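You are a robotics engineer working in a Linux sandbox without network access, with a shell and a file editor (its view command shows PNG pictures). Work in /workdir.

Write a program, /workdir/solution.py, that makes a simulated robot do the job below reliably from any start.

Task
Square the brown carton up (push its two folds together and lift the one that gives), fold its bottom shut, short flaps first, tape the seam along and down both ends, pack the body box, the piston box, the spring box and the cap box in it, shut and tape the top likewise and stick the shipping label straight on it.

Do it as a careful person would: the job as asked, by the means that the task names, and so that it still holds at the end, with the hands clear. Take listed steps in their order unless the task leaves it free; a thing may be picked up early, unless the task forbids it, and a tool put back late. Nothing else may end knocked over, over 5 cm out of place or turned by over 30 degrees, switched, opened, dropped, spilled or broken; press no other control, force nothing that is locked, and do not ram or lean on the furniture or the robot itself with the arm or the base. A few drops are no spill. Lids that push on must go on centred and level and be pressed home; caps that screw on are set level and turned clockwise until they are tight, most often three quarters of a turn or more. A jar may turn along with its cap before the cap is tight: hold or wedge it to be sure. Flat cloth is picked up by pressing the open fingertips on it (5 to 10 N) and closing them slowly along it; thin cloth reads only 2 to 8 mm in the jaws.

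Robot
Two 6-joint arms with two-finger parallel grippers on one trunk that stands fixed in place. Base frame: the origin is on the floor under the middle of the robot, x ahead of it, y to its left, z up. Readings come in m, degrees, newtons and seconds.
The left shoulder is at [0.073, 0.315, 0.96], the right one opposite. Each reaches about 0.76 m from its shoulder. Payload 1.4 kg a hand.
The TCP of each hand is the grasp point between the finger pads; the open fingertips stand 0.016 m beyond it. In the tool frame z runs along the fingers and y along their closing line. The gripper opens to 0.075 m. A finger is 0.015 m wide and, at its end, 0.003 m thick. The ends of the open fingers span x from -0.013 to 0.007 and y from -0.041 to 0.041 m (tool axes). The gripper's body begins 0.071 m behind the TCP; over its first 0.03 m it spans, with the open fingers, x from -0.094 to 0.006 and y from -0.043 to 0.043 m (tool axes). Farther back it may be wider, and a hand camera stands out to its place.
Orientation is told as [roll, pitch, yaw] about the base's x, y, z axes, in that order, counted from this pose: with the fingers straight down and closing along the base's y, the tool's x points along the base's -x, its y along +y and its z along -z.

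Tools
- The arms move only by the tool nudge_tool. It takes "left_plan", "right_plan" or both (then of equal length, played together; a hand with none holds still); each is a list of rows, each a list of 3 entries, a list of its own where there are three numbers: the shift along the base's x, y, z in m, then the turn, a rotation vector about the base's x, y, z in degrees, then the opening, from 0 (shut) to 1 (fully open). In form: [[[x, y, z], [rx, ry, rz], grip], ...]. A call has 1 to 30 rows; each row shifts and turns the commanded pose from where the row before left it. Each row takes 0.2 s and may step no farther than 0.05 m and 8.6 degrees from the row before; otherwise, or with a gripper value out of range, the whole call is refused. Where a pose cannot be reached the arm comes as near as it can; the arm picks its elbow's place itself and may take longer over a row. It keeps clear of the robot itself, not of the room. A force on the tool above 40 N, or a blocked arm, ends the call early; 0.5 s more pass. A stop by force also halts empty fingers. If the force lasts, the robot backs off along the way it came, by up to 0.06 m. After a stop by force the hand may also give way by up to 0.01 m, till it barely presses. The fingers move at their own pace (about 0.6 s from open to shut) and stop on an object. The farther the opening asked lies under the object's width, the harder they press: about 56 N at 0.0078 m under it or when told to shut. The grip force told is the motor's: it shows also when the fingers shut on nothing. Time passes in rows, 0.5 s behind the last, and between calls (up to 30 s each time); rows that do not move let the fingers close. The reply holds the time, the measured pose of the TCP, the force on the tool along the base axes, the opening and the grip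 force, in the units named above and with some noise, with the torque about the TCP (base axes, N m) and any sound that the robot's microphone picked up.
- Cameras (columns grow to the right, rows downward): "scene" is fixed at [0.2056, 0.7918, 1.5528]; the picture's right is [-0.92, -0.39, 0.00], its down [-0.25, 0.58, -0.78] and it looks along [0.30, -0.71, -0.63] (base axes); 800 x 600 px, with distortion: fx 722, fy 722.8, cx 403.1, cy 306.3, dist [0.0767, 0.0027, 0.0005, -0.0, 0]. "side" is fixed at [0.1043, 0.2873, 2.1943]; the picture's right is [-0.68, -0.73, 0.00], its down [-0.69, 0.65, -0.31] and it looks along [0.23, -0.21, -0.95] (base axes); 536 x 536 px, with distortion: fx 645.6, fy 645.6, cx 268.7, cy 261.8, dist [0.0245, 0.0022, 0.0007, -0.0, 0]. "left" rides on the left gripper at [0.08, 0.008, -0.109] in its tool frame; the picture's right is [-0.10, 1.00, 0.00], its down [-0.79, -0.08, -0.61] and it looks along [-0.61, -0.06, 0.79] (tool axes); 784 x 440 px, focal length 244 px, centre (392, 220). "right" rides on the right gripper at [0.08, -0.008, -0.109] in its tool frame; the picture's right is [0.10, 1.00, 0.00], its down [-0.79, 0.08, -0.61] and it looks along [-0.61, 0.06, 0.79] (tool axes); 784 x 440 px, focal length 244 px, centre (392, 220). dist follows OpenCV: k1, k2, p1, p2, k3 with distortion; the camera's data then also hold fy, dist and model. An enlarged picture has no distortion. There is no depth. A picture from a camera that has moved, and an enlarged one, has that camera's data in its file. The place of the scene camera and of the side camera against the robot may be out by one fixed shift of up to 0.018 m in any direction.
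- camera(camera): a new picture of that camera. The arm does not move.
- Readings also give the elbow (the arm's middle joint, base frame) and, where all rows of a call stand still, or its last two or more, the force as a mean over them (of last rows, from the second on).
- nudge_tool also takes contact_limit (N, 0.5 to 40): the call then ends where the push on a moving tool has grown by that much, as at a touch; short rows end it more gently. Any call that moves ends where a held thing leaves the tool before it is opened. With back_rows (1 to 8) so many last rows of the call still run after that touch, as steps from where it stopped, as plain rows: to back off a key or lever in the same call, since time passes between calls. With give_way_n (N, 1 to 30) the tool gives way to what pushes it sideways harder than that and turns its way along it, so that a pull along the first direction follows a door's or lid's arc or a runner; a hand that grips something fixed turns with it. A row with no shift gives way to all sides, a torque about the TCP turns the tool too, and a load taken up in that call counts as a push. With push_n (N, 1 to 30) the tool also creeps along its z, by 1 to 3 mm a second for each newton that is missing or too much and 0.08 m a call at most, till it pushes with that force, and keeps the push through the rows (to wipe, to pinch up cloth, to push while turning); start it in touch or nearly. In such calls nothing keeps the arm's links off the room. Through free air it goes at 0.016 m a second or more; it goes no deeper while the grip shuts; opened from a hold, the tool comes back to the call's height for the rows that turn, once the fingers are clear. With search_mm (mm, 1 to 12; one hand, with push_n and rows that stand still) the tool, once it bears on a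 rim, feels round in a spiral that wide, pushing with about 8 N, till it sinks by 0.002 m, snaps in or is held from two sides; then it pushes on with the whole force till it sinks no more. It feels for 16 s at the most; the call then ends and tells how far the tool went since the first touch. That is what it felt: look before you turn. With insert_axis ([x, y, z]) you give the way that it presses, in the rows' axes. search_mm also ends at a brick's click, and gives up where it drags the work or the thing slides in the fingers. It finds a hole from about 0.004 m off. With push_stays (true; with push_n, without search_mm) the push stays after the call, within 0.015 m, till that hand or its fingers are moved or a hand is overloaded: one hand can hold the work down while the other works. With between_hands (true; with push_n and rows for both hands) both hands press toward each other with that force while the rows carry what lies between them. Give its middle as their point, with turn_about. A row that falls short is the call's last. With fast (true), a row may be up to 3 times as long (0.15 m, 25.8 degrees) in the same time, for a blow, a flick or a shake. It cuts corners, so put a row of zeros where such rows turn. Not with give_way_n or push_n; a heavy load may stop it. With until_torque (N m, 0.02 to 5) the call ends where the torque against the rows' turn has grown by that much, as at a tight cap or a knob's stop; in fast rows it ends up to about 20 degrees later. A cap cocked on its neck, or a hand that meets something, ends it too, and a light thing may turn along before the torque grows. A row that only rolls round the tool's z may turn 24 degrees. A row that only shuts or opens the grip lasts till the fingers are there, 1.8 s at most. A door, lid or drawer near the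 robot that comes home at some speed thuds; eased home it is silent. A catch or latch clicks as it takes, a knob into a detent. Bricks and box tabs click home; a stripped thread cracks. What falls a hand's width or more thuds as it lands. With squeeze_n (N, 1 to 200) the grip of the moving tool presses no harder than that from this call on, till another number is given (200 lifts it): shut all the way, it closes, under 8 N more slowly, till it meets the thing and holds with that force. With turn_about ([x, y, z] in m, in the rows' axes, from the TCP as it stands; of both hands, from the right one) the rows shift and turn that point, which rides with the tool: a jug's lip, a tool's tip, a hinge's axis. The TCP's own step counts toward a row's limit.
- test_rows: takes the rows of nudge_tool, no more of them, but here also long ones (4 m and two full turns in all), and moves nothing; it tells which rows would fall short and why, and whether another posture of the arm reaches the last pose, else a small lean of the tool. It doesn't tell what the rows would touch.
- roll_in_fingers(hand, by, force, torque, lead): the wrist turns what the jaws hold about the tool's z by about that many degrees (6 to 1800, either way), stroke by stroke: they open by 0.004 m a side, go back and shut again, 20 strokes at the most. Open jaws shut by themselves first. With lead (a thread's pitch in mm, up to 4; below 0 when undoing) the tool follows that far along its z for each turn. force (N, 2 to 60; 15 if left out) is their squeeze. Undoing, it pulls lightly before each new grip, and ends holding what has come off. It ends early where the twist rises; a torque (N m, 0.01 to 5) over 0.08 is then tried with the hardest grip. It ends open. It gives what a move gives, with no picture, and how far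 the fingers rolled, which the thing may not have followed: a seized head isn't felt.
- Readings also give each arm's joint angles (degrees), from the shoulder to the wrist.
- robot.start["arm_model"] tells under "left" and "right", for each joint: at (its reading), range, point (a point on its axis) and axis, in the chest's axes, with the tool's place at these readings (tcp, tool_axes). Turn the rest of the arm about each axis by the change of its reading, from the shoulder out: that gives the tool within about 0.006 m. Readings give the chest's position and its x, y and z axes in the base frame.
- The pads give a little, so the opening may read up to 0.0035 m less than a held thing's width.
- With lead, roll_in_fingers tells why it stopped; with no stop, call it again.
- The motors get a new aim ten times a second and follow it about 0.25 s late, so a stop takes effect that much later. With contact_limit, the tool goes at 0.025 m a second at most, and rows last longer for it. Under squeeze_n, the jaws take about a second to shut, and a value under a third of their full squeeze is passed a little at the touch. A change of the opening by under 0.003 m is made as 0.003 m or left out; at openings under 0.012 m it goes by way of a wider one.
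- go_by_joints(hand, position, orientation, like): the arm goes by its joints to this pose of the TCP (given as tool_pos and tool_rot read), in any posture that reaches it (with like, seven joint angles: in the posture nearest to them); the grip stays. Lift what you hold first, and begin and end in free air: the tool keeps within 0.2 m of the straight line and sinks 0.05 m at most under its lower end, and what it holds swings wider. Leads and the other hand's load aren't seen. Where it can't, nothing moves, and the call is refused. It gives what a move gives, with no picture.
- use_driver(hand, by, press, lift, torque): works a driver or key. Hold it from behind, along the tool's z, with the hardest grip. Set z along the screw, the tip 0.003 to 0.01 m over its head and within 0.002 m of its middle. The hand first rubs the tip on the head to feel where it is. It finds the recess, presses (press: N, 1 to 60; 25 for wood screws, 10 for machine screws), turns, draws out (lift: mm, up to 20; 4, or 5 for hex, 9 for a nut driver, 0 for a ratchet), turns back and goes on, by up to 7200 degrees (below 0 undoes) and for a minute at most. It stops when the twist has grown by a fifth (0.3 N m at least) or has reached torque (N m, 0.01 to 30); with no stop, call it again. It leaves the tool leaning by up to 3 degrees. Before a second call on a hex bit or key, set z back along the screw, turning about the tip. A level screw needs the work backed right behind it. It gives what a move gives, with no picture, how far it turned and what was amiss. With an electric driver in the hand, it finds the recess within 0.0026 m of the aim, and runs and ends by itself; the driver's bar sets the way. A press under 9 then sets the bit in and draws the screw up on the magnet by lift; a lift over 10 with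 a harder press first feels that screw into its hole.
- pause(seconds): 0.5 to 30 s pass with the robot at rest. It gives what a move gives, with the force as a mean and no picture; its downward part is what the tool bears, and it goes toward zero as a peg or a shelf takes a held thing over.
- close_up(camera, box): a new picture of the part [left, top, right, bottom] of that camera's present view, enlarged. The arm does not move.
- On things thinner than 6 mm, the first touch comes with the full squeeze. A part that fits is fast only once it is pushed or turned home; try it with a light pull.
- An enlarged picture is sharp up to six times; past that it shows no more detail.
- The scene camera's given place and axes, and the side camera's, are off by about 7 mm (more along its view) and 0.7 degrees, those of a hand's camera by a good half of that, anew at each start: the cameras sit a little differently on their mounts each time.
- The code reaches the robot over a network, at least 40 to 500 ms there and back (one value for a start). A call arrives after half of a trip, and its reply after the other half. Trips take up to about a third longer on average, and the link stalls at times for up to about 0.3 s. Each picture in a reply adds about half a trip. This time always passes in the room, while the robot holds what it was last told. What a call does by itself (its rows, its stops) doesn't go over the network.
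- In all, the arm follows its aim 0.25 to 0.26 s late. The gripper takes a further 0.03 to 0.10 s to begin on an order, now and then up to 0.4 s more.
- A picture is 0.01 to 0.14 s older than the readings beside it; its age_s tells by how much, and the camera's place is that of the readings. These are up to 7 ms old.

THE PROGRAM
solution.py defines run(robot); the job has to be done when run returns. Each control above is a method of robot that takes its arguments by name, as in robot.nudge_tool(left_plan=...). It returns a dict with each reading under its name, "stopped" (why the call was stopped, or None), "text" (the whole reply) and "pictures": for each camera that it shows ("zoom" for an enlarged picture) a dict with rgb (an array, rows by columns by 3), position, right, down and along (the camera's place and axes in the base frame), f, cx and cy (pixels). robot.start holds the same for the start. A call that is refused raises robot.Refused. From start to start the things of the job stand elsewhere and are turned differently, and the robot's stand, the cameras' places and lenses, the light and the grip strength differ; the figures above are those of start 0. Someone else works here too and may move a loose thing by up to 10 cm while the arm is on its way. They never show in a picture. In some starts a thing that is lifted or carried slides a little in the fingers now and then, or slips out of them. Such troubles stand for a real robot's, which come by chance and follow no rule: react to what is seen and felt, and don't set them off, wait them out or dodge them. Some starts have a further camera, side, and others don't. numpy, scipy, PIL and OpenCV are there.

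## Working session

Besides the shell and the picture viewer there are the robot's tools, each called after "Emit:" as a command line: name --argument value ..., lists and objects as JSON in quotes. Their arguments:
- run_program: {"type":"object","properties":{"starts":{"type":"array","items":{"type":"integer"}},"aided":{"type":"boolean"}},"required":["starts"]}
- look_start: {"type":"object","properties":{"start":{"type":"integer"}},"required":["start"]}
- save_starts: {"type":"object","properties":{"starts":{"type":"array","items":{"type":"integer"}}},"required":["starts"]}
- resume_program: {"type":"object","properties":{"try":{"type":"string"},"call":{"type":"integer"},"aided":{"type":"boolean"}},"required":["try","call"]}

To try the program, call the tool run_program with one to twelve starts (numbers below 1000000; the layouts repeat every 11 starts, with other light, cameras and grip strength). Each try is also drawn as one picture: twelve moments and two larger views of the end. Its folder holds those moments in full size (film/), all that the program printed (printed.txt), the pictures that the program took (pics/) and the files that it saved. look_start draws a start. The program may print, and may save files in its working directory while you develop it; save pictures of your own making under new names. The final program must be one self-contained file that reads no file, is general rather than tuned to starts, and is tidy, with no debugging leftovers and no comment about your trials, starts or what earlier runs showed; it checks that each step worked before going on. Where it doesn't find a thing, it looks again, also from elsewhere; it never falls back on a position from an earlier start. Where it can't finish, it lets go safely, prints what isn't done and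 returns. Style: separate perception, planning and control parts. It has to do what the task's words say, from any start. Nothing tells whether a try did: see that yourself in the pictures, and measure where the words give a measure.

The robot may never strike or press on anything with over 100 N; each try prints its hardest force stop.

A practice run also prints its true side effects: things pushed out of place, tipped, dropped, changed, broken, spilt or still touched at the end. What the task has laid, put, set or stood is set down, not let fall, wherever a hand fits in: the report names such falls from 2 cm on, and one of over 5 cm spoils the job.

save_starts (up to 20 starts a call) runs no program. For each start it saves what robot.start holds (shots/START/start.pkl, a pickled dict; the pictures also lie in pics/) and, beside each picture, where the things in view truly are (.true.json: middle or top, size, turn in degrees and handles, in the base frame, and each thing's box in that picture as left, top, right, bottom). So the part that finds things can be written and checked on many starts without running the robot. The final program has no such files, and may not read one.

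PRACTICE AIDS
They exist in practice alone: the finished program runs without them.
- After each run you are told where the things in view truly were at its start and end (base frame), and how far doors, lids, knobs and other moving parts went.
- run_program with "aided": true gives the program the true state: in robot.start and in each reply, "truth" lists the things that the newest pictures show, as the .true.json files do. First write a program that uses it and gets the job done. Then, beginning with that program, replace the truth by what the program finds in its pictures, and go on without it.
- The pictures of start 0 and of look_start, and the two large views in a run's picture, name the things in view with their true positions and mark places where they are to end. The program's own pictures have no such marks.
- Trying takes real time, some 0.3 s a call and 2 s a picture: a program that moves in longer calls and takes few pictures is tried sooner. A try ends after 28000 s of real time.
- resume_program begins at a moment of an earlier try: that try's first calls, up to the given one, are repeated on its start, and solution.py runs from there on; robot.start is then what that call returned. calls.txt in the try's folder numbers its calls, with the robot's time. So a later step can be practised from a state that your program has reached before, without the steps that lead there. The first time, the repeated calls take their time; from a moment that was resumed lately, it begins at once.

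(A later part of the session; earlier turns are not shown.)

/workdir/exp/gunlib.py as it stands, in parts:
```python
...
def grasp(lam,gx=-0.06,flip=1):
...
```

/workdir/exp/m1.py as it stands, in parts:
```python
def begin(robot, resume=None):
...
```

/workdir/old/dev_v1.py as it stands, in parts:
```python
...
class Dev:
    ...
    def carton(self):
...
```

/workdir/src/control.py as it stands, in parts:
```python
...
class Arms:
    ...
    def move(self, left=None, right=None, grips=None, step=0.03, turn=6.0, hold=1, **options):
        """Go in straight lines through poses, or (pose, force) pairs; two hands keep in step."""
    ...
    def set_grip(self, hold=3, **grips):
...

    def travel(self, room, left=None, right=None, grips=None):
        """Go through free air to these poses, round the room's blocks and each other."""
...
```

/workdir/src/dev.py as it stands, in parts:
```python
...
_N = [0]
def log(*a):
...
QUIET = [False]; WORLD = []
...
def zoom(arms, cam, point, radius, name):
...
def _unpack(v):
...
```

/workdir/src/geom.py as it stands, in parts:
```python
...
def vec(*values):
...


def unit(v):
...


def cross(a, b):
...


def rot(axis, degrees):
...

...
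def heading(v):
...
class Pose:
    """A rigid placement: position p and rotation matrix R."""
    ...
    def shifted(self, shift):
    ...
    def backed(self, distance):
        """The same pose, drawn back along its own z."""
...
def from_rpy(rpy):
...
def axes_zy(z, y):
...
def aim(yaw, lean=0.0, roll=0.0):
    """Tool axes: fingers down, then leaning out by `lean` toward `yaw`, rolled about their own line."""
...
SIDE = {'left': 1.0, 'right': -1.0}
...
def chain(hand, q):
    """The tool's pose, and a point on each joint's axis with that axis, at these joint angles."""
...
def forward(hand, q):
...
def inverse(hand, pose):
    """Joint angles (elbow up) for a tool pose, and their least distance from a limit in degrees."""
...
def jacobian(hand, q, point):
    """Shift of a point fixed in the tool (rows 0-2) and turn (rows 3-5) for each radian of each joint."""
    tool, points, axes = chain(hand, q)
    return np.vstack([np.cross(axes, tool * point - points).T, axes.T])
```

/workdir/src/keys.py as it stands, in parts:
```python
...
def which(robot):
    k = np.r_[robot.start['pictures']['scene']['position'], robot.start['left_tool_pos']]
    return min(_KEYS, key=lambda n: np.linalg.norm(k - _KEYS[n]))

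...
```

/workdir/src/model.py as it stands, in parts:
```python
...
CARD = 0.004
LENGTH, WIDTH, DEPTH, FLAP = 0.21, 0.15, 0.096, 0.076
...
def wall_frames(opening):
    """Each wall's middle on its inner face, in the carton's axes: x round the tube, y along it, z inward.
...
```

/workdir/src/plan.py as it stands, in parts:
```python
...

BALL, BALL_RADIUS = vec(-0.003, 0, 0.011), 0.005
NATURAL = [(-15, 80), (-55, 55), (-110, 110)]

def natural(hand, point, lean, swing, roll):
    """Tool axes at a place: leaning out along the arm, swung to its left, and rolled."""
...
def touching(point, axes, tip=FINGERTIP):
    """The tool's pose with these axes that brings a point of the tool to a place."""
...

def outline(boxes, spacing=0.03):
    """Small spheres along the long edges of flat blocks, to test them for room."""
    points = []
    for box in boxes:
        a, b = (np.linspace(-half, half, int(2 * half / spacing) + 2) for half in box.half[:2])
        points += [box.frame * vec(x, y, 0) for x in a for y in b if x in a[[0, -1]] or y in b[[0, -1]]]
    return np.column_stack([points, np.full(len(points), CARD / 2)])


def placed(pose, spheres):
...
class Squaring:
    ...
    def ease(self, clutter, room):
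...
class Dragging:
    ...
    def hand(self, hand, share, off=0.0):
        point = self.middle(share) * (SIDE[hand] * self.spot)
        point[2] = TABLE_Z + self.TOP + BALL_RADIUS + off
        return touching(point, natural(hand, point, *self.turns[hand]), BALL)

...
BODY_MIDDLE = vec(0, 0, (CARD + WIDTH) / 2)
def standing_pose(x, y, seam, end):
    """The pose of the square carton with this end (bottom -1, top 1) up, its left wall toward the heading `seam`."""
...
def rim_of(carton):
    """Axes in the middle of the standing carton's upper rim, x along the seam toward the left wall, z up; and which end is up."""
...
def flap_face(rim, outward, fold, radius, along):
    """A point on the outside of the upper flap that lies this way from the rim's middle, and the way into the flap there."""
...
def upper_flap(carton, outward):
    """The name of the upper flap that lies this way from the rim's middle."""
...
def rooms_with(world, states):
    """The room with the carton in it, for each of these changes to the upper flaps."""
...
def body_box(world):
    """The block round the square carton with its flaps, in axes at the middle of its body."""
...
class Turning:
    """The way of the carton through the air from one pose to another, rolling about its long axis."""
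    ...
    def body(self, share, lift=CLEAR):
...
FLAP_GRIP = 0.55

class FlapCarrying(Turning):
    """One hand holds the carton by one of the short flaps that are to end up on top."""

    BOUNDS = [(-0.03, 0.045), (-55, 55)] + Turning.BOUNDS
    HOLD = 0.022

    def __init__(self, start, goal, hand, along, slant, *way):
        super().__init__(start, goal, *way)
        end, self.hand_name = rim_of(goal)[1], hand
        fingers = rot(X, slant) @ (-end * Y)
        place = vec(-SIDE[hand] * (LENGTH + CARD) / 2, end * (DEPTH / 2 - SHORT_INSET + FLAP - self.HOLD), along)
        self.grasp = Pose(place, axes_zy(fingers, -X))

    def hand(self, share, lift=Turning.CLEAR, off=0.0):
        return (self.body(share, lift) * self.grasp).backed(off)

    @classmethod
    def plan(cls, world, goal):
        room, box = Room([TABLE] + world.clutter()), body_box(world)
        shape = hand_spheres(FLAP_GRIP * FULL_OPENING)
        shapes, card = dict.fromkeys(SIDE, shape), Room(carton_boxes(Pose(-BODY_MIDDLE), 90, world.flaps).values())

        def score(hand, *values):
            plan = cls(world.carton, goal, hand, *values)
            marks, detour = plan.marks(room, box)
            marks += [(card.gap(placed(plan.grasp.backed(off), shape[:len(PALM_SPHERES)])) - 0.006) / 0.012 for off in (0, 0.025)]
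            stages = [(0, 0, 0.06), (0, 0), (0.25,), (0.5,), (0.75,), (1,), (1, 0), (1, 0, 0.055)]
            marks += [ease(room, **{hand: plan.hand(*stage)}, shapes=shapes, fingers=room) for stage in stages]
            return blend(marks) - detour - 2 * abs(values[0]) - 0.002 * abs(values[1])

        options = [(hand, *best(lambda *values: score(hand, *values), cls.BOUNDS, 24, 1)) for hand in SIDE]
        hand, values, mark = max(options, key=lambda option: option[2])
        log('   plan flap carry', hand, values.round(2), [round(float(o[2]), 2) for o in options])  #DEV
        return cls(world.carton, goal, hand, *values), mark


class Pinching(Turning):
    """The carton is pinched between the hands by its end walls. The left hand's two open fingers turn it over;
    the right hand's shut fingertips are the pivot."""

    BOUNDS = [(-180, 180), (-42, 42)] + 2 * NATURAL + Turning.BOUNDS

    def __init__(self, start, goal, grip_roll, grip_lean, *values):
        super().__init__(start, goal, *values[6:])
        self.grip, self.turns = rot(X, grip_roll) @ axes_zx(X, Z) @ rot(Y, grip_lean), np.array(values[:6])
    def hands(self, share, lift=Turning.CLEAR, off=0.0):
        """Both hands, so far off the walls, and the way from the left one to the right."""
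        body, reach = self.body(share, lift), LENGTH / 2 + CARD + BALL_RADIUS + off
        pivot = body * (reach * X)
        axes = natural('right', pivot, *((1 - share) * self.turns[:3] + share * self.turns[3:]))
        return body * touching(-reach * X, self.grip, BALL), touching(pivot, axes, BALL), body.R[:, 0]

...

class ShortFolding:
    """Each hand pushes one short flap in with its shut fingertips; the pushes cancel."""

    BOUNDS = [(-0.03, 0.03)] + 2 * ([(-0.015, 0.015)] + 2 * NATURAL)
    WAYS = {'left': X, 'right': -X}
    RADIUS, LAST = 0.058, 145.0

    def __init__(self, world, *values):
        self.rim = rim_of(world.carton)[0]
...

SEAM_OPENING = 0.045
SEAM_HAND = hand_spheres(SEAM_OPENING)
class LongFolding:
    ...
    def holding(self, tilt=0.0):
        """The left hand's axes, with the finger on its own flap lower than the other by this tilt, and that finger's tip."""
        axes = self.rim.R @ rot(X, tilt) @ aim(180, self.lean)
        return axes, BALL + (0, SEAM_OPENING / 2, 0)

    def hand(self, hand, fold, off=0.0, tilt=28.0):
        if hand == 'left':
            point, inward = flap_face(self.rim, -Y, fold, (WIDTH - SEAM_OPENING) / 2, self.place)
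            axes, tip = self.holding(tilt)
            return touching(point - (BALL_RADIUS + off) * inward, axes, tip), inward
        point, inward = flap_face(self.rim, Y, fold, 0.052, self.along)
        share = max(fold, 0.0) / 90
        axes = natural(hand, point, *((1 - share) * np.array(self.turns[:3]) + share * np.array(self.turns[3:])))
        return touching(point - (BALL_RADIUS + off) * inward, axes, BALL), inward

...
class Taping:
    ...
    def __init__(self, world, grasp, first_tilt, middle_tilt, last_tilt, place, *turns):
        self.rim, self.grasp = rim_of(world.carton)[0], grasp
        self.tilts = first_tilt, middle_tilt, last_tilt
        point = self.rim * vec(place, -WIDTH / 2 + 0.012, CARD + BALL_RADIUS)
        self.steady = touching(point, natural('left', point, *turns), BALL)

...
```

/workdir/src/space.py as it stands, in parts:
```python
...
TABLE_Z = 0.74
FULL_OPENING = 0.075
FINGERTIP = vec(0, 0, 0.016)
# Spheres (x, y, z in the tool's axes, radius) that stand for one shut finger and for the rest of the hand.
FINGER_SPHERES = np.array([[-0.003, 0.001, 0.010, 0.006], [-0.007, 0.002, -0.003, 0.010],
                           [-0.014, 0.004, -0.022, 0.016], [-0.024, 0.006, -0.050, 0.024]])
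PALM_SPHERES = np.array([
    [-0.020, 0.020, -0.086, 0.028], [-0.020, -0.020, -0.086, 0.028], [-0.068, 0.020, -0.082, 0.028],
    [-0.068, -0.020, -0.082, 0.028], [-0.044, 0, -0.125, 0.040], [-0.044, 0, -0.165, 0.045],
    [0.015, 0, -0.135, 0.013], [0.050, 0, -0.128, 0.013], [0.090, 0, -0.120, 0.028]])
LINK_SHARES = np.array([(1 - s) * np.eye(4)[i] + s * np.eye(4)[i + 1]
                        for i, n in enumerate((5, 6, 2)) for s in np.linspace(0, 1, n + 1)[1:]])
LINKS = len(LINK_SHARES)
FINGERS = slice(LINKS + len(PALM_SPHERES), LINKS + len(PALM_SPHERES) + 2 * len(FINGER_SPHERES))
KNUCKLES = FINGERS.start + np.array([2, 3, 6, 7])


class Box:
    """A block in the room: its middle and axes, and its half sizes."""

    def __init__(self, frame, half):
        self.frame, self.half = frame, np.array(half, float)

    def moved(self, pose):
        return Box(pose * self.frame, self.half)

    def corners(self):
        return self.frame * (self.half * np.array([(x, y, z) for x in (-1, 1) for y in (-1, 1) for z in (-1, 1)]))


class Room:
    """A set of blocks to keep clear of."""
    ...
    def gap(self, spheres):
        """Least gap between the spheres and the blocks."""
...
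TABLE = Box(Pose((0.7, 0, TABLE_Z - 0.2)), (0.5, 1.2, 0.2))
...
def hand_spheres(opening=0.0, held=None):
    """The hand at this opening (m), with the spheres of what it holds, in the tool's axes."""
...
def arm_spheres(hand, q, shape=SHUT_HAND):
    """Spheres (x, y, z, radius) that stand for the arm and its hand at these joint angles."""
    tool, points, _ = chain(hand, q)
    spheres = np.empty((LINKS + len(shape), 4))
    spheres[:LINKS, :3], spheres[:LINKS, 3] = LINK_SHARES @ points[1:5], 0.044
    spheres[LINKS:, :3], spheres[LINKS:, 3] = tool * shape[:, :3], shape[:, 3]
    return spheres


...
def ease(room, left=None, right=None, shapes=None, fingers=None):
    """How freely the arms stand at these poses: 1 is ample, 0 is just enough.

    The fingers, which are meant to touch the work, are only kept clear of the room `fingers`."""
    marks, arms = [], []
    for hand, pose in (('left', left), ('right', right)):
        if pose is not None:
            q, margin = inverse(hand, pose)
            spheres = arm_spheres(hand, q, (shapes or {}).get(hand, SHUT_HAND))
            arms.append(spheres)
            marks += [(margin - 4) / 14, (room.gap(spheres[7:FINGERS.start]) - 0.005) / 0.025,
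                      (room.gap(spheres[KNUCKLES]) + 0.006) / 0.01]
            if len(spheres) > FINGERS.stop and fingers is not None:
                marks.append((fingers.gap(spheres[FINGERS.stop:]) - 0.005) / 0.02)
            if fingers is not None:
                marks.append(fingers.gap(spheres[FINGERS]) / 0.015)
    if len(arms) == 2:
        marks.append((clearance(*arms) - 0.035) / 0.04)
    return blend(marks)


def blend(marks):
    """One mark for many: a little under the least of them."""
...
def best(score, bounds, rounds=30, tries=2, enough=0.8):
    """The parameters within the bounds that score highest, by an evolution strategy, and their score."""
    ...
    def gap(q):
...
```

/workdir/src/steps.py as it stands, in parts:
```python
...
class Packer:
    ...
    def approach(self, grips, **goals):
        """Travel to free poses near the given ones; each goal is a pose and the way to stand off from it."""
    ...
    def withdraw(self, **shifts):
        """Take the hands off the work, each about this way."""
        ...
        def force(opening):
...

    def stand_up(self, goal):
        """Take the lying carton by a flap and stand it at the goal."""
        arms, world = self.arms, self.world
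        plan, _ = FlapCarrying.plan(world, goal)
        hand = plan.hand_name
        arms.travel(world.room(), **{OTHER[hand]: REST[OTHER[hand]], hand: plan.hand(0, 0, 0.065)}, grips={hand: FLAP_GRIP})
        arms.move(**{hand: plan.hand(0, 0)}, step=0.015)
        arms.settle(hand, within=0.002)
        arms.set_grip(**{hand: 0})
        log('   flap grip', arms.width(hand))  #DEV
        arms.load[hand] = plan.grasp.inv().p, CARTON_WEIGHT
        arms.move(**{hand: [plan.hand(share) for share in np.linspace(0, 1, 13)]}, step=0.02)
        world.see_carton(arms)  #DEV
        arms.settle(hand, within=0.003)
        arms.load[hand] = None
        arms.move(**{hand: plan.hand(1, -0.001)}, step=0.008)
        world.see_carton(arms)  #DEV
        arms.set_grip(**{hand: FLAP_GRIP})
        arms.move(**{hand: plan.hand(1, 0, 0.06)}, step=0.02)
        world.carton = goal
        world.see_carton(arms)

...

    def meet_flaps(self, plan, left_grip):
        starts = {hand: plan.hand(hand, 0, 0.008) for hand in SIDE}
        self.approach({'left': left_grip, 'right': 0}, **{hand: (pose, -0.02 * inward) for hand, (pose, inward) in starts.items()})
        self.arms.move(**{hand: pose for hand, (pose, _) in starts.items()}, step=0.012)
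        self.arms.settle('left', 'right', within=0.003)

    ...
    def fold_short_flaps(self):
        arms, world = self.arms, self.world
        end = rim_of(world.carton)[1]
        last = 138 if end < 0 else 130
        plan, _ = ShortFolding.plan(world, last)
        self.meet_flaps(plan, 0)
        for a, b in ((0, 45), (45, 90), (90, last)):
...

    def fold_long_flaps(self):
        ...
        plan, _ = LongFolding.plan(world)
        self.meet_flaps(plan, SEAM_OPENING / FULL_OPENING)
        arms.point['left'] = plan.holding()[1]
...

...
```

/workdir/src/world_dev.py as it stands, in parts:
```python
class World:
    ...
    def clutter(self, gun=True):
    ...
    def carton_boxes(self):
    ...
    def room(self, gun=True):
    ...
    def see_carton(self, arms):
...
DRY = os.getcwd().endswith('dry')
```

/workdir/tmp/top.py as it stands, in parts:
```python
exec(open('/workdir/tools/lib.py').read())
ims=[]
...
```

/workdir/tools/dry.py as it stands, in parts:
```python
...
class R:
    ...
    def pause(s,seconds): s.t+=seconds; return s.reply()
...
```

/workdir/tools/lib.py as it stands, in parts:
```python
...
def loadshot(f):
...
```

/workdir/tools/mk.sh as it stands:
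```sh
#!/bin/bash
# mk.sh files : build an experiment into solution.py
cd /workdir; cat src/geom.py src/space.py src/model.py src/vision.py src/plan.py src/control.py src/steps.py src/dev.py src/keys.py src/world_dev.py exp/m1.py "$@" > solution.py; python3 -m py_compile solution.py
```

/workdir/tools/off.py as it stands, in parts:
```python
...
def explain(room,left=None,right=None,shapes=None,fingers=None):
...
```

View /workdir/tmp/m.png

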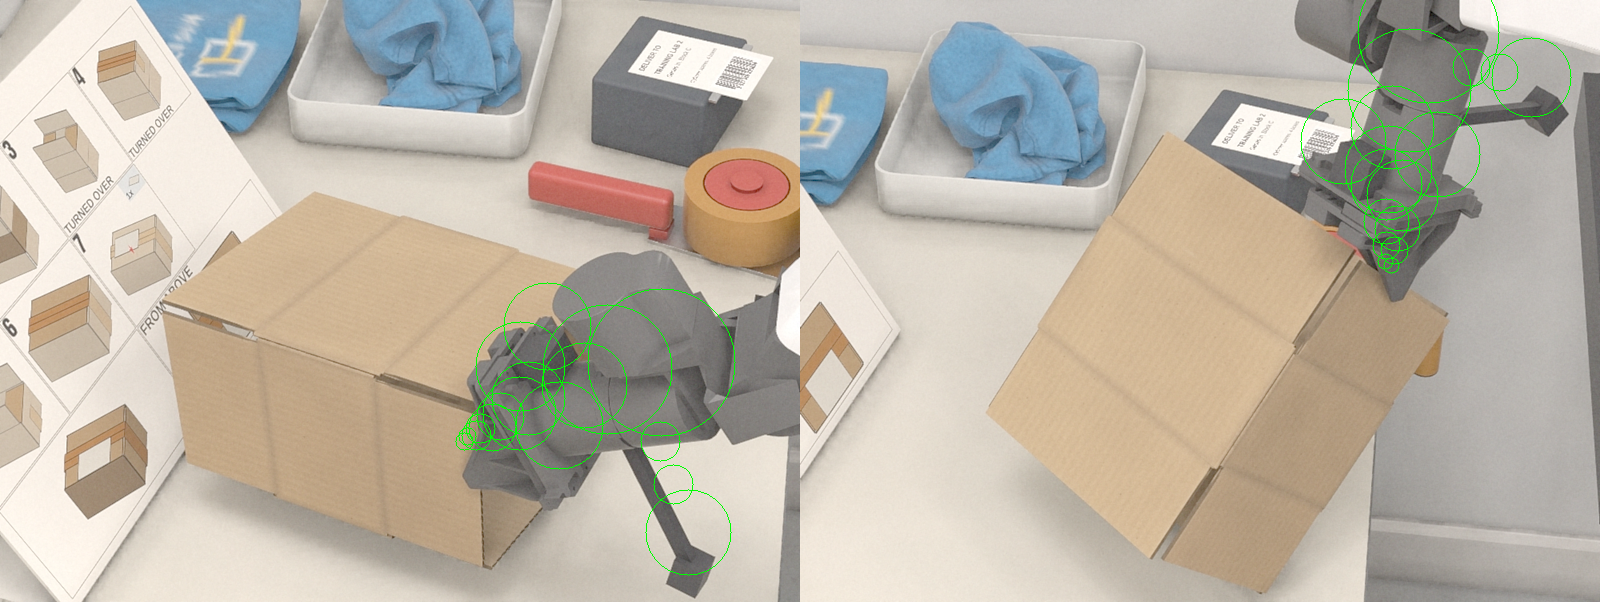

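```bash
cd /workdir && cat > exp/h1.py <<'E'
def run(robot):
    P, arms, world, cp = begin(robot)
    QUIET[0] = True
    cam = np.array(robot.start['pictures']['scene']['position']); at = vec(0.45, 0.42, 1.02)
    v = unit(at - cam)
    for name, make in (('y', axes_zy), ('x', axes_zx)):
        opts = []
        for s in (1, -1):
            for a in range(0, 360, 5):
                z = rot(v, a) @ unit(cross(v, X)); pose = Pose(at, make(z, s * v)); opts.append((inverse('left', pose)[1], s, pose))
        m, s, pose = max(opts, key=lambda o: o[0]); log(name, m, s, pose)
        for g in (0, 1):
            arms.travel(world.room(), left=pose, grips={'left': g}); arms.set_grip(left=g)
            zoom(arms, 'scene', arms.pose('left') * vec(-0.02, 0, -0.08), 0.135, 'h%s%d' % (name, g))
E
tools/mk.sh exp/h1.py && python3 tools/dry.py 5; cat tmp/dry/log.txt
```

```text
start 5 calls 12 t 15
y 52.335 -1 Pose([0.45, 0.42, 1.02], [55.7, -29.3, -28.9])
x 56.105 1 Pose([0.45, 0.42, 1.02], [-39.9, -46.1, 96.8])
```

Emit:
run_program --starts '[5]'

```text
start 5: the program ran to its end; ended at 17 s after 12 calls; force stops 0; side effects: none; picture: runs/026_start5/film.png
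truly, at the start (base frame, m): brown carton middle [0.545, 0.173, 0.742], turned -88.0 degrees; body box middle [0.437, 0.437, 0.762], turned -88.0 degrees; brown carton inside top [0.503, 0.172, 0.818], turned -88.0 degrees; piston box middle [0.437, 0.349, 0.762], turned -93.0 degrees; spring box middle [0.559, 0.437, 0.762], turned -91.0 degrees; cap box middle [0.559, 0.349, 0.762], turned -87.0 degrees; shipping label middle [0.433, -0.351, 0.815], turned -106.0 degrees; brown carton back bottom flap middle [0.464, 0.021, 0.751], turned to 0.0 degrees (shut 90.0, open 0.0); brown carton right bottom flap middle [0.468, -0.009, 0.744], turned to -0.0 degrees (shut 90.0, open 0.0); brown carton front bottom flap middle [0.459, 0.171, 0.742], turned to 0.0 degrees (shut 90.0, open 0.0); brown carton left bottom flap middle [0.462, 0.201, 0.748], turned to 0.0 degrees (shut 90.0, open 0.0); brown carton back wall middle [0.55, 0.023, 0.751], turned to 178.0 degrees (shut 90.0, open 0.0); brown carton left wall middle [0.544, 0.203, 0.748], turned to 2.0 degrees (shut 90.0, open 0.0); red tape gun middle [0.538, -0.175, 0.769], turned -2.0 degrees; grey goods tray middle [0.498, 0.393, 0.745], turned -90.0 degrees; brown carton back top flap middle [0.636, 0.026, 0.751], turned to 0.0 degrees (shut 90.0, open 0.0)
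truly, at the end (base frame, m): brown carton middle [0.545, 0.173, 0.742], turned -88.0 degrees; body box middle [0.437, 0.437, 0.762], turned -88.0 degrees; brown carton inside top [0.503, 0.172, 0.818], turned -88.0 degrees; piston box middle [0.437, 0.349, 0.762], turned -93.0 degrees; spring box middle [0.559, 0.437, 0.762], turned -91.0 degrees; cap box middle [0.559, 0.349, 0.762], turned -87.0 degrees; shipping label middle [0.433, -0.351, 0.815], turned -106.0 degrees; grey goods tray middle [0.498, 0.393, 0.745], turned -90.0 degrees; brown carton back bottom flap middle [0.464, 0.021, 0.751], turned to 0.0 degrees (shut 90.0, open 0.0); brown carton right bottom flap middle [0.468, -0.009, 0.744], turned to -0.0 degrees (shut 90.0, open 0.0); brown carton front bottom flap middle [0.459, 0.171, 0.742], turned to 0.0 degrees (shut 90.0, open 0.0); brown carton left bottom flap middle [0.462, 0.201, 0.748], turned to 0.0 degrees (shut 90.0, open 0.0); brown carton back wall middle [0.55, 0.023, 0.751], turned to 178.0 degrees (shut 90.0, open 0.0); brown carton left wall middle [0.544, 0.203, 0.748], turned to 2.0 degrees (shut 90.0, open 0.0); brown carton left top flap middle [0.627, 0.206, 0.748], turned to 0.0 degrees (shut 90.0, open 0.0); red tape gun middle [0.538, -0.175, 0.769], turned -2.0 degrees
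truly, parts that move: brown carton back bottom flap turns from 90 (shut) to 0 (open) degrees: 0 at the start, 0 to 0 on the way, 0 at the end; brown carton right bottom flap turns from 90 (shut) to 0 (open) degrees: -0 at the start, -0 to -0 on the way, -0 at the end; brown carton front bottom flap turns from 90 (shut) to 0 (open) degrees: 0 at the start, 0 to 0 on the way, 0 at the end; brown carton left bottom flap turns from 90 (shut) to 0 (open) degrees: 0 at the start, 0 to 0 on the way, 0 at the end; brown carton back wall turns from 90 (shut) to 0 (open) degrees: 178 at the start, 178 to 178 on the way, 178 at the end; brown carton left wall turns from 90 (shut) to 0 (open) degrees: 2 at the start, 2 to 2 on the way, 2 at the end; brown carton back top flap turns from 90 (shut) to 0 (open) degrees: 0 at the start, 0 to 0 on the way, 0 at the end; brown carton left top flap turns from 90 (shut) to 0 (open) degrees: 0 at the start, 0 to 0 on the way, 0 at the end
```

```bash
cd /workdir; cat > tmp/hand.py <<'E'
exec(open('/workdir/tools/lib.py').read())
ims=[]
OFF=np.array([0,0,-.35,.95,-.3,.5])
SH={'hy':np.array(eval(sys.argv[1])),'hx':np.array(eval(sys.argv[2]))}
for name in ('hy0','hx0','hx1'):
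    d=loadshot('/workdir/runs/026_start5/%s.png'%name); pic=d['pic']; st=d['state']
    P=forward('left',inverse('left',Pose(st['left_tool_pos'],from_rpy(st['left_tool_rot'])))[0]+OFF)
    im=(255*(pic['rgb']/255.)**0.5).astype(np.uint8)
    k=0 if name[1]=='y' else 1
    a,b=np.meshgrid(np.arange(-0.12,0.12 if k==0 else 0.1,0.0004),np.arange(-0.2,0.04,0.0004))
    G=np.zeros(a.shape+(3,)); G[...,k]=a+SH[name[:2]][0]; G[...,2]=b+SH[name[:2]][1]
    p=P*G-pic['position']; z=p@pic['along']
    out=cv2.remap(im,(pic['cx']+pic['f']*(p@pic['right'])/z).astype('f4'),(pic['cy']+pic['f']*(p@pic['down'])/z).astype('f4'),cv2.INTER_LINEAR)
    px=lambda a,b:(int((a+0.12)/0.0004),int((b+0.2)/0.0004))
    for g in np.arange(-0.2,0.13,0.02):
        for h in np.arange(-0.2,0.13,0.02): cv2.circle(out,px(g,h),1,(255,0,0),-1)
        cv2.putText(out,'%d'%round(g*1000),px(g,0.037),0,0.35,(255,255,0)); cv2.putText(out,'%d'%round(g*1000),px(-0.12,g),0,0.35,(255,255,0))
    for s in hand_spheres(0.075*int(name[2])): cv2.circle(out,px(s[k],s[2]),int(s[3]/0.0004),(0,255,0),1)
    ims.append(out)
cv2.imwrite('/workdir/tmp/m.png',np.hstack(ims)[:,:,::-1])
E
python3 tmp/hand.py 0,0 0,0
```

```text
(no output)
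```

View /workdir/tmp/m.png

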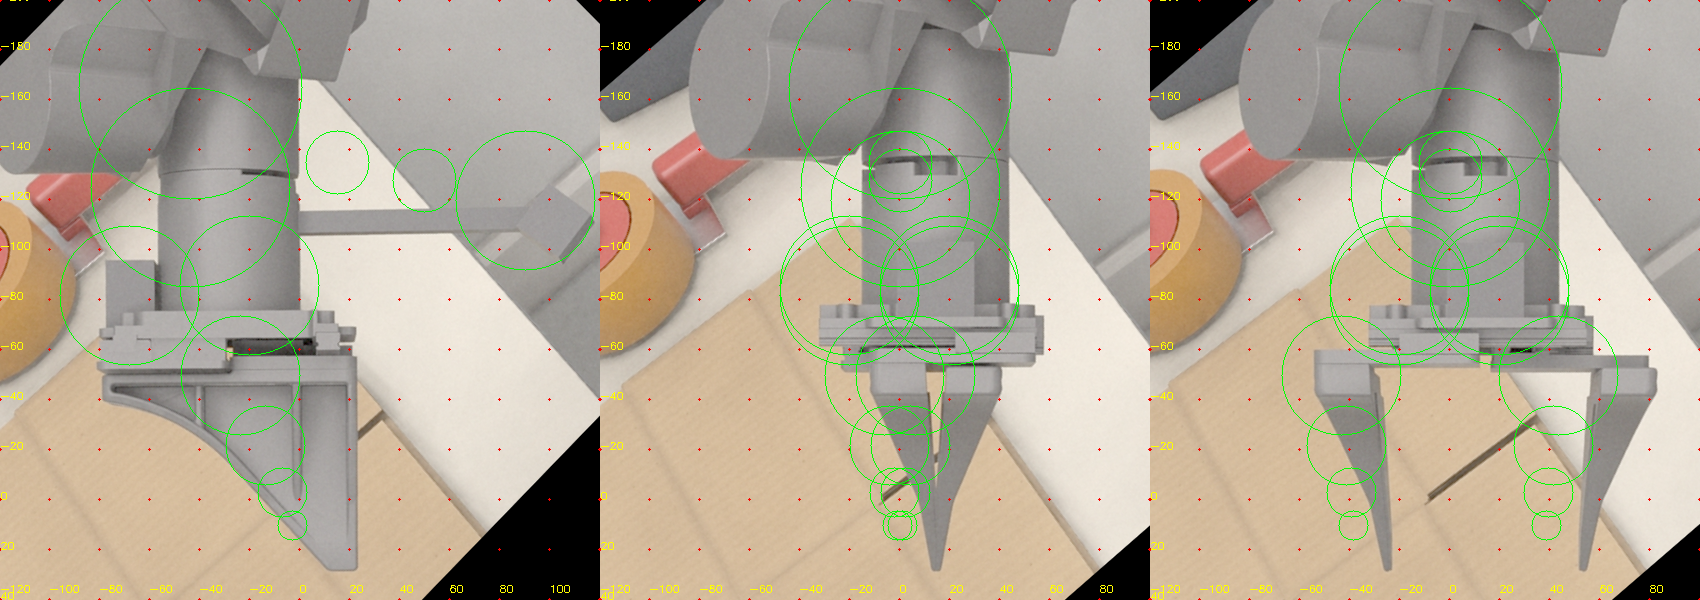

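```bash
cd /workdir
python3 - <<'E'
s=open('/workdir/src/space.py').read()
a=s.index('FINGER_SPHERES ='); b=s.index('class Box')
s=s[:a]+'''FINGER_SPHERES = np.array([
    [0.0005, 0.001, 0.010, 0.006], [-0.005, 0.001, -0.002, 0.010], [-0.007, 0.003, -0.023, 0.013], [-0.027, 0.003, -0.025, 0.010],
    [-0.008, 0.011, -0.052, 0.015], [-0.040, 0.010, -0.046, 0.014], [-0.063, 0.012, -0.056, 0.013], [-0.084, 0.013, -0.063, 0.012]])
PALM_SPHERES = np.array([
    [-0.012, 0.026, -0.078, 0.020], [-0.012, -0.026, -0.078, 0.020], [-0.076, 0.026, -0.078, 0.020],
    [-0.076, -0.026, -0.078, 0.020], [-0.046, 0, -0.098, 0.042], [-0.044, 0, -0.135, 0.034],
    [0.010, 0, -0.123, 0.012], [0.048, 0, -0.123, 0.012], [0.087, 0, -0.121, 0.023]])
LINK_SHARES = np.array([(1 - s) * np.eye(4)[i] + s * np.eye(4)[i + 1]
                        for i, n in enumerate((5, 6, 2)) for s in np.linspace(0, 1, n + 1)[1:]])
LINKS = len(LINK_SHARES) + 1
FINGERS = slice(LINKS + len(PALM_SPHERES), LINKS + len(PALM_SPHERES) + 2 * len(FINGER_SPHERES))
KNUCKLES = FINGERS.start + np.flatnonzero(np.tile(FINGER_SPHERES[:, 2] < -0.02, 2))


'''+s[b:]
s=s.replace('''    tool, points, _ = chain(hand, q)
    spheres = np.empty((LINKS + len(shape), 4))
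    spheres[:LINKS, :3], spheres[:LINKS, 3] = LINK_SHARES @ points[1:5], 0.044
''','''    tool, points, axes = chain(hand, q)
    spheres = np.empty((LINKS + len(shape), 4))
    spheres[:LINKS - 1, :3], spheres[:LINKS, 3] = LINK_SHARES @ points[1:5], 0.044
    spheres[LINKS - 1, :3] = points[4] + 0.048 * SIDE[hand] * axes[4]
''')
s=s.replace("(room.gap(spheres[KNUCKLES]) + 0.006) / 0.01]","(room.gap(spheres[KNUCKLES]) + 0.001) / 0.008]")
open('/workdir/src/space.py','w').write(s)

s=open('/workdir/src/plan.py').read()
s=s.replace("BALL, BALL_RADIUS = vec(-0.003, 0, 0.011), 0.005\n","")
s=s.replace('''def outline(boxes''','''def pressing(point, axes, way, opening=0.0):
    """The tool's pose with these axes whose fingertips touch a face at this point, going this way into it."""
    side = np.tanh(8 * (way @ axes))
    return touching(point, axes, FINGERTIP + (0.0005 + 0.0065 * side[0], (opening / 2 + 0.003) * side[1], 0))


def outline(boxes''')
s=s.replace('''        point[2] = TABLE_Z + self.TOP + BALL_RADIUS + off
        return touching(point, natural(hand, point, *self.turns[hand]), BALL)''','''        point[2] = TABLE_Z + self.TOP + off
        return pressing(point, natural(hand, point, *self.turns[hand]), -Z)''')
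s=s.replace('''LENGTH / 2 + CARD + BALL_RADIUS + off
        pivot''','''LENGTH / 2 + CARD + off
        pivot''').replace("return body * touching(-reach * X, self.grip, BALL), touching(pivot, axes, BALL), body.R[:, 0]","return body * pressing(-reach * X, self.grip, X), pressing(pivot, axes, -body.R[:, 0]), body.R[:, 0]")
s=s.replace('''        point = self.rim * vec(place, -WIDTH / 2 + 0.012, CARD + BALL_RADIUS)
        self.steady = touching(point, natural('left', point, *turns), BALL)''','''        point = self.rim * vec(place, -WIDTH / 2 + 0.012, CARD)
        self.steady = pressing(point, natural('left', point, *turns), -Z)''')
s=s.replace("return axes, BALL + (0, SEAM_OPENING / 2, 0)","return axes, FINGERTIP + (0, SEAM_OPENING / 2, 0)")
s=s.replace('''            axes, tip = self.holding(tilt)
            return touching(point - (BALL_RADIUS + off) * inward, axes, tip), inward''','''            axes, tip = self.holding(tilt)
            return pressing(point - off * inward, axes, inward).shifted(axes @ (FINGERTIP - tip)), inward''')
s=s.replace('''        axes = natural(hand, point, *((1 - share) * np.array(self.turns[:3]) + share * np.array(self.turns[3:])))
        return touching(point - (BALL_RADIUS + off) * inward, axes, BALL), inward''','''        axes = natural(hand, point, *((1 - share) * np.array(self.turns[:3]) + share * np.array(self.turns[3:])))
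        return pressing(point - off * inward, axes, inward), inward''')

a=s.index('class FlapCarrying'); b=s.index('class Pinching')
s=s[:a]+'''class FlapCarrying(Turning):
    """One hand holds the carton by one of the flaps that are to end up on top."""

    GRASP = [(-0.04, 0.04), (-60, 60), (0.018, 0.034)]
    SHAPE = hand_spheres(FLAP_GRIP * FULL_OPENING)

    def __init__(self, world, goal, hand, flap, facing, along, slant, depth, *way):
        super().__init__(world.carton, goal, *(way or (0, 0, 0, 0)))
        self.hand_name, end = hand, rim_of(goal)[1]
        edge = Pose(-BODY_MIDDLE) * flap.frame * Pose((along, end * (FLAP / 2 - depth), 0))
        self.grasp = edge * touching(np.zeros(3), axes_zy(rot(Z, slant) @ (-end * Y), facing * Z))

    def hand(self, share, lift=Turning.CLEAR, off=0.0):
        return (self.body(share, lift) * self.grasp).backed(off)

    @classmethod
    def plan(cls, world, goal):
        room, box, end = Room([TABLE] + world.clutter()), body_box(world), rim_of(goal)[1]
        boxes = carton_boxes(Pose(), world.opening, world.flaps)
        walls = [wall for wall in wall_frames(90) if abs(world.flaps.get((wall, end), 0)) < 25]
        card = {wall: Room([part.moved(Pose(-BODY_MIDDLE)) for name, part in boxes.items() if name != (wall, end)]) for wall in walls}

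        def score(hand, wall, facing, *values):
            plan = cls(world, goal, hand, boxes[wall, end], facing, *values)
            stages, marks, detour = [(0, 0, 0.055), (0, 0), (1,), (1, 0, 0.05)], [1.2], 0.0
            if len(values) > 3:
                stages, (marks, detour) = stages + [(0.25,), (0.5,), (0.75,)], plan.marks(room, box)
            marks += [(card[wall].gap(placed(plan.grasp.backed(off), cls.SHAPE)) - 0.005) / 0.012 for off in (0, 0.025)]
            marks += [ease(room, **{hand: plan.hand(*stage)}, shapes={hand: cls.SHAPE}, fingers=room) for stage in stages]
            return blend(marks) - detour - 2 * abs(values[0]) - 0.002 * abs(values[1]) + 25 * (min(values[2], 0.028) - 0.028)

        kinds = list(itertools.product(SIDE, walls, (1, -1)))
        rough = {kind: max(score(*kind, 0, slant, 0.022) for slant in (-45, -22, 0, 22, 45)) for kind in kinds}
        options = [(kind, *best(lambda *values: score(*kind, *values), cls.GRASP + cls.BOUNDS, 24, 1))
                   for kind in sorted(kinds, key=rough.get)[-2:]]
        (hand, wall, facing), values, mark = max(options, key=lambda option: option[2])
        log('   plan flap carry', values.round(3), [(o[0], round(float(o[2]), 2)) for o in options])  #DEV
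        return cls(world, goal, hand, boxes[wall, end], facing, *values), mark


'''+s[b:]

a=s.index('class ShortFolding'); b=s.index('SEAM_OPENING =')
s=s[:a]+'''SHORT_OPENING = 0.06


class ShortFolding:
    """Each hand pushes one short flap in. The pushes cancel, and the two spread fingertips keep each wall square."""

    BOUNDS = 2 * [(10, 65), (0, 60)]
    WAYS = {'left': X, 'right': -X}
    RADIUS = 0.06

    def __init__(self, world, *leans):
        self.rim = rim_of(world.carton)[0]
        self.leans = {'left': leans[:2], 'right': leans[2:]}

    def hand(self, hand, fold, off=0.0):
        """The hand so far off the flap at this fold, and the way into the flap."""
        point, inward = flap_face(self.rim, self.WAYS[hand], fold, self.RADIUS, 0.0)
        axes = self.rim.R @ aim(heading(-self.WAYS[hand]), np.interp(fold, (0, 135), self.leans[hand]))
        return pressing(point - off * inward, axes, inward), inward

    @classmethod
    def plan(cls, world, last):
        folds, shapes = (0, 50, 100, last), dict.fromkeys(SIDE, hand_spheres(SHORT_OPENING))
        rooms = rooms_with(world, [[(way, fold) for way in cls.WAYS.values()] for fold in folds])

        def score(*values):
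            plan = cls(world, *values)
            return blend([ease(room, *(plan.hand(hand, fold)[0] for hand in SIDE), shapes) for fold, room in zip(folds, rooms)] + [1.2])

        values, mark = best(score, cls.BOUNDS, 15, 1)
        log('   plan short', values.round(2), mark)  #DEV
        return cls(world, *values), mark


'''+s[b:]
open('/workdir/src/plan.py','w').write(s)
s=open('/workdir/src/steps.py').read()
s=s.replace("def stand_up(self, goal):\n        \"\"\"Take the lying carton by a flap and stand it at the goal.\"\"\"","def carry_by_flap(self, goal):\n        \"\"\"Take the carton by a flap and stand it at the goal.\"\"\"")
s=s.replace("plan.hand(0, 0, 0.065)","plan.hand(0, 0, 0.055)").replace("plan.hand(1, 0, 0.06)","plan.hand(1, 0, 0.05)")
s=s.replace("def meet_flaps(self, plan, left_grip):","def meet_flaps(self, plan, grips):").replace("self.approach({'left': left_grip, 'right': 0}, **","self.approach(grips, **")
s=s.replace("self.meet_flaps(plan, 0)","self.meet_flaps(plan, dict.fromkeys(SIDE, SHORT_OPENING / FULL_OPENING))").replace("self.meet_flaps(plan, SEAM_OPENING / FULL_OPENING)","self.meet_flaps(plan, {'left': SEAM_OPENING / FULL_OPENING, 'right': 0})")
open('/workdir/src/steps.py','w').write(s)
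E
grep -n BALL src/*.py
cat > tmp/p5.py <<'E'
exec(open('/workdir/tools/off.py').read())
import time
W=lambda: _unpack(pickle.load(open('/workdir/runs/025_start5/cp_square.pkl','rb')))['state']['packer'].world
w=W(); t=time.time(); FlapCarrying.plan(w,standing_pose(0.47,0,160,-1)); print(time.time()-t)
for seam in (90,105,120):
  for x,y in ((0.45,0.0),(0.48,0.0)):
    print('---',seam,x,y)
    w=W(); w.carton=standing_pose(0.47,0,160,-1); goal=standing_pose(x,y,seam,-1)
    FlapCarrying.plan(w,goal)
    w.carton=goal; plan,_=ShortFolding.plan(w,135)
    if seam==90:
      folds=(0,50,100,135); rooms = rooms_with(w, [[(way, fold) for way in plan.WAYS.values()] for fold in folds])
      for f,r in zip(folds,rooms): explain(r,*(plan.hand(h,f)[0] for h in SIDE),dict.fromkeys(SIDE,hand_spheres(0.06)))
E
python3 tmp/p5.py
```

```text
   plan flap carry [ -0.003 -17.356   0.029  -0.041   0.049   0.025  20.952] [(('left', 'back', -1), -0.77), (('left', 'left', -1), -0.48)]
3.163519859313965
--- 90 0.45 0.0
   plan flap carry [  0.    -35.483   0.028   0.001   0.031   0.017  -0.027] [(('right', 'right', 1), 0.98), (('left', 'front', 1), 1.06)]
   plan short [65.   40.45 64.46 39.93] 0.386
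      l q[6, 24, 91, 52, 26, -76] m24 room68(0) | r q[6, 24, 90, 52, 26, -76] m24 room68(0) arms222
      l q[17, 24, 88, 45, 37, -62] m35 room42(0) | r q[17, 24, 88, 45, 38, -62] m36 room42(1) arms114
      l q[22, 29, 88, 41, 47, -60] m45 room29(0) | r q[22, 29, 88, 42, 48, -60] m46 room29(1) arms56
      l q[22, 32, 89, 41, 53, -62] m47 room22(0) | r q[23, 32, 89, 41, 54, -62] m47 room22(0) arms58
--- 90 0.48 0.0
   plan flap carry [ -0.001 -37.84    0.03    0.019   0.007   0.015  -0.663] [(('right', 'right', 1), 1.03), (('left', 'front', 1), 1.07)]
   plan short [65.   40.58 64.83 39.68] 0.385
      l q[6, 31, 80, 57, 26, -77] m24 room68(0) | r q[6, 31, 80, 57, 26, -77] m24 room68(0) arms222
      l q[15, 31, 78, 50, 37, -64] m35 room42(0) | r q[16, 31, 77, 50, 37, -64] m35 room42(1) arms114
      l q[20, 36, 78, 46, 47, -61] m42 room29(0) | r q[21, 36, 77, 47, 48, -61] m41 room29(1) arms56
      l q[21, 38, 79, 46, 53, -63] m42 room22(1) | r q[21, 38, 78, 47, 53, -63] m41 room22(0) arms58
--- 105 0.45 0.0
   plan flap carry [  0.001 -34.013   0.033   0.015   0.022   0.014  -0.837] [(('right', 'left', -1), 1.06), (('left', 'front', 1), 1.07)]
   plan short [48.46 40.5  40.16 39.37] -0.57
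--- 105 0.48 0.0
   plan flap carry [  0.001 -34.518   0.03    0.008   0.      0.021  -1.427] [(('right', 'left', -1), 1.07), (('left', 'front', 1), 1.09)]
   plan short [65.   18.03 51.79 38.57] -1.84
--- 120 0.45 0.0
   plan flap carry [-0.001 36.703  0.032 -0.001  0.002  0.018 -1.088] [(('left', 'back', -1), 1.1), (('left', 'front', 1), 1.09)]
   plan short [34.23 57.05 10.    0.  ] -3.705
--- 120 0.48 0.0
   plan flap carry [ -0.    -35.367   0.032   0.009  -0.      0.02   -0.854] [(('left', 'back', -1), 1.08), (('left', 'front', 1), 1.1)]
   plan short [20.35 37.58 10.    0.  ] -6.568
```

```bash
cd /workdir && cat > exp/a4.py <<'E'
def run(robot):
    P, arms, world, cp = begin(robot, ('025_start5', 'square'))
    try:
        P.carry_by_flap(standing_pose(0.47, 0, 160, -1)); cp('up')
        assert DRY or world.carton.R[2, 1] < -0.95
        P.carry_by_flap(standing_pose(0.46, 0.02, 90, -1)); cp('turned')
        plan, _ = ShortFolding.plan(world, 135)
        P.meet_flaps(plan, dict.fromkeys(SIDE, SHORT_OPENING / FULL_OPENING))
        F = 2.0; last = 0
        for k in range(22):
            folds = {h: world.flaps[upper_flap(world.carton, plan.WAYS[h])] for h in SIDE}
            fold = min(folds.values())
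            if DRY: fold = 7 * k
            if k and fold - last < 5: F += 2
            last = fold
            if fold > 131 or F > 18: break
            log('  F', F, 'aim', fold + 12)
            arms.move(**{h: (pose, F * inward) for h in SIDE for pose, inward in [plan.hand(h, min(135, fold + 12))]}, step=0.01)
            world.see_carton(arms)
            assert DRY or world.opening > 65
            if k % 4 == 2: zoom(arms, 'scene', world.carton * BODY_MIDDLE + 0.05 * Z, 0.2, 'z%03d' % _N[0])
        arms.reading = arms.robot.pause(seconds=12); world.see_carton(arms); log(arms.force('left'), arms.force('right'))
        arms.move(*([plan.hand(hand, f)[0] for f in np.linspace(last, 30, 5)[1:]] for hand in SIDE), step=0.02)
        world.see_carton(arms)
        P.withdraw(left=0.03 * Z, right=0.03 * Z)
        arms.robot.pause(seconds=5); world.see_carton(arms); cp('short')
    except (Failed, AssertionError) as e:
        log('!! FAILED', e)
E
tools/mk.sh exp/a4.py && python3 tools/dry.py 5
```

```text
   !! margin 71 left 1.4 [26. 27. 72. 81. 73. 94.]
   !! margin 81 left 1.6 [ 50.  30.  64.  53. 108.  25.]
   !! body 122 run left -0.003
   !! body 122 run right -0.003
   !! body 124 run left -0.009
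   !! body 124 run right -0.008
   !! body 127 run left -0.015
   !! body 127 run right -0.014
   !! body 129 run left -0.017
   !! body 129 run right -0.016
   !! body 131 run left -0.016
   !! body 131 run right -0.015
start 5 calls 89 t 92
```

Emit:
resume_program --try "025_start5" --call 63 --aided true

```text
start 5: the program ran to its end; ended at 252 s after 72 calls; force stops 0; side effects: none; picture: runs/027_start5/film.png
truly, at the start (base frame, m): brown carton middle [0.545, 0.173, 0.742], turned -88.0 degrees; body box middle [0.437, 0.437, 0.762], turned -88.0 degrees; brown carton inside top [0.503, 0.172, 0.818], turned -88.0 degrees; piston box middle [0.437, 0.349, 0.762], turned -93.0 degrees; spring box middle [0.559, 0.437, 0.762], turned -91.0 degrees; cap box middle [0.559, 0.349, 0.762], turned -87.0 degrees; shipping label middle [0.433, -0.351, 0.815], turned -106.0 degrees; brown carton back bottom flap middle [0.464, 0.021, 0.751], turned to 0.0 degrees (shut 90.0, open 0.0); brown carton right bottom flap middle [0.468, -0.009, 0.744], turned to -0.0 degrees (shut 90.0, open 0.0); brown carton front bottom flap middle [0.459, 0.171, 0.742], turned to 0.0 degrees (shut 90.0, open 0.0); brown carton left bottom flap middle [0.462, 0.201, 0.748], turned to 0.0 degrees (shut 90.0, open 0.0); brown carton back wall middle [0.55, 0.023, 0.751], turned to 178.0 degrees (shut 90.0, open 0.0); brown carton left wall middle [0.544, 0.203, 0.748], turned to 2.0 degrees (shut 90.0, open 0.0); red tape gun middle [0.538, -0.175, 0.769], turned -2.0 degrees; grey goods tray middle [0.498, 0.393, 0.745], turned -90.0 degrees; brown carton back top flap middle [0.636, 0.026, 0.751], turned to 0.0 degrees (shut 90.0, open 0.0)
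truly, at the end (base frame, m): brown carton middle [0.387, 0.024, 0.864], turned -88.0 degrees; body box middle [0.437, 0.437, 0.762], turned -88.0 degrees; brown carton inside top [0.464, 0.026, 0.906], turned -88.0 degrees; piston box middle [0.437, 0.349, 0.762], turned -93.0 degrees; spring box middle [0.559, 0.437, 0.762], turned -91.0 degrees; cap box middle [0.559, 0.349, 0.762], turned -87.0 degrees; shipping label middle [0.433, -0.351, 0.815], turned -106.0 degrees; brown carton left bottom flap middle [0.46, 0.091, 0.911], turned to 85.1 degrees (shut 90.0, open 0.0); brown carton right bottom flap middle [0.467, -0.046, 0.913], turned to 83.6 degrees (shut 90.0, open 0.0); brown carton front bottom flap middle [0.386, 0.024, 0.95], turned to -1.5 degrees (shut 90.0, open 0.0); brown carton left wall middle [0.461, 0.129, 0.864], turned to 87.4 degrees (shut 90.0, open 0.0); brown carton back bottom flap middle [0.542, 0.022, 0.95], turned to -1.5 degrees (shut 90.0, open 0.0); brown carton right wall middle [0.467, -0.084, 0.864], turned to 87.4 degrees (shut 90.0, open 0.0); brown carton back wall middle [0.541, 0.022, 0.864], turned to 92.6 degrees (shut 90.0, open 0.0); brown carton left top flap middle [0.461, 0.129, 0.782], turned to -0.0 degrees (shut 90.0, open 0.0); brown carton right top flap middle [0.467, -0.084, 0.782], turned to 0.0 degrees (shut 90.0, open 0.0)
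truly, parts that move: brown carton back bottom flap turns from 90 (shut) to 0 (open) degrees: 0 at the start, -2 to 0.4 on the way, -1.5 at the end; brown carton right bottom flap turns from 90 (shut) to 0 (open) degrees: -0 at the start, -0 to 138.4 on the way, 83.6 at the end; brown carton front bottom flap turns from 90 (shut) to 0 (open) degrees: 0 at the start, -2.3 to 0.1 on the way, -1.5 at the end; brown carton left bottom flap turns from 90 (shut) to 0 (open) degrees: 0 at the start, -4.9 to 140.7 on the way, 85.1 at the end; brown carton back wall turns from 90 (shut) to 0 (open) degrees: 178 at the start, 48 to 178 on the way, 92.6 at the end; brown carton left wall turns from 90 (shut) to 0 (open) degrees: 2 at the start, 2 to 132 on the way, 87.4 at the end; brown carton back top flap turns from 90 (shut) to 0 (open) degrees: 0 at the start, 0 to 0.6 on the way, 0.6 at the end; brown carton left top flap turns from 90 (shut) to 0 (open) degrees: 0 at the start, 0 to 0 on the way, -0 at the end
```

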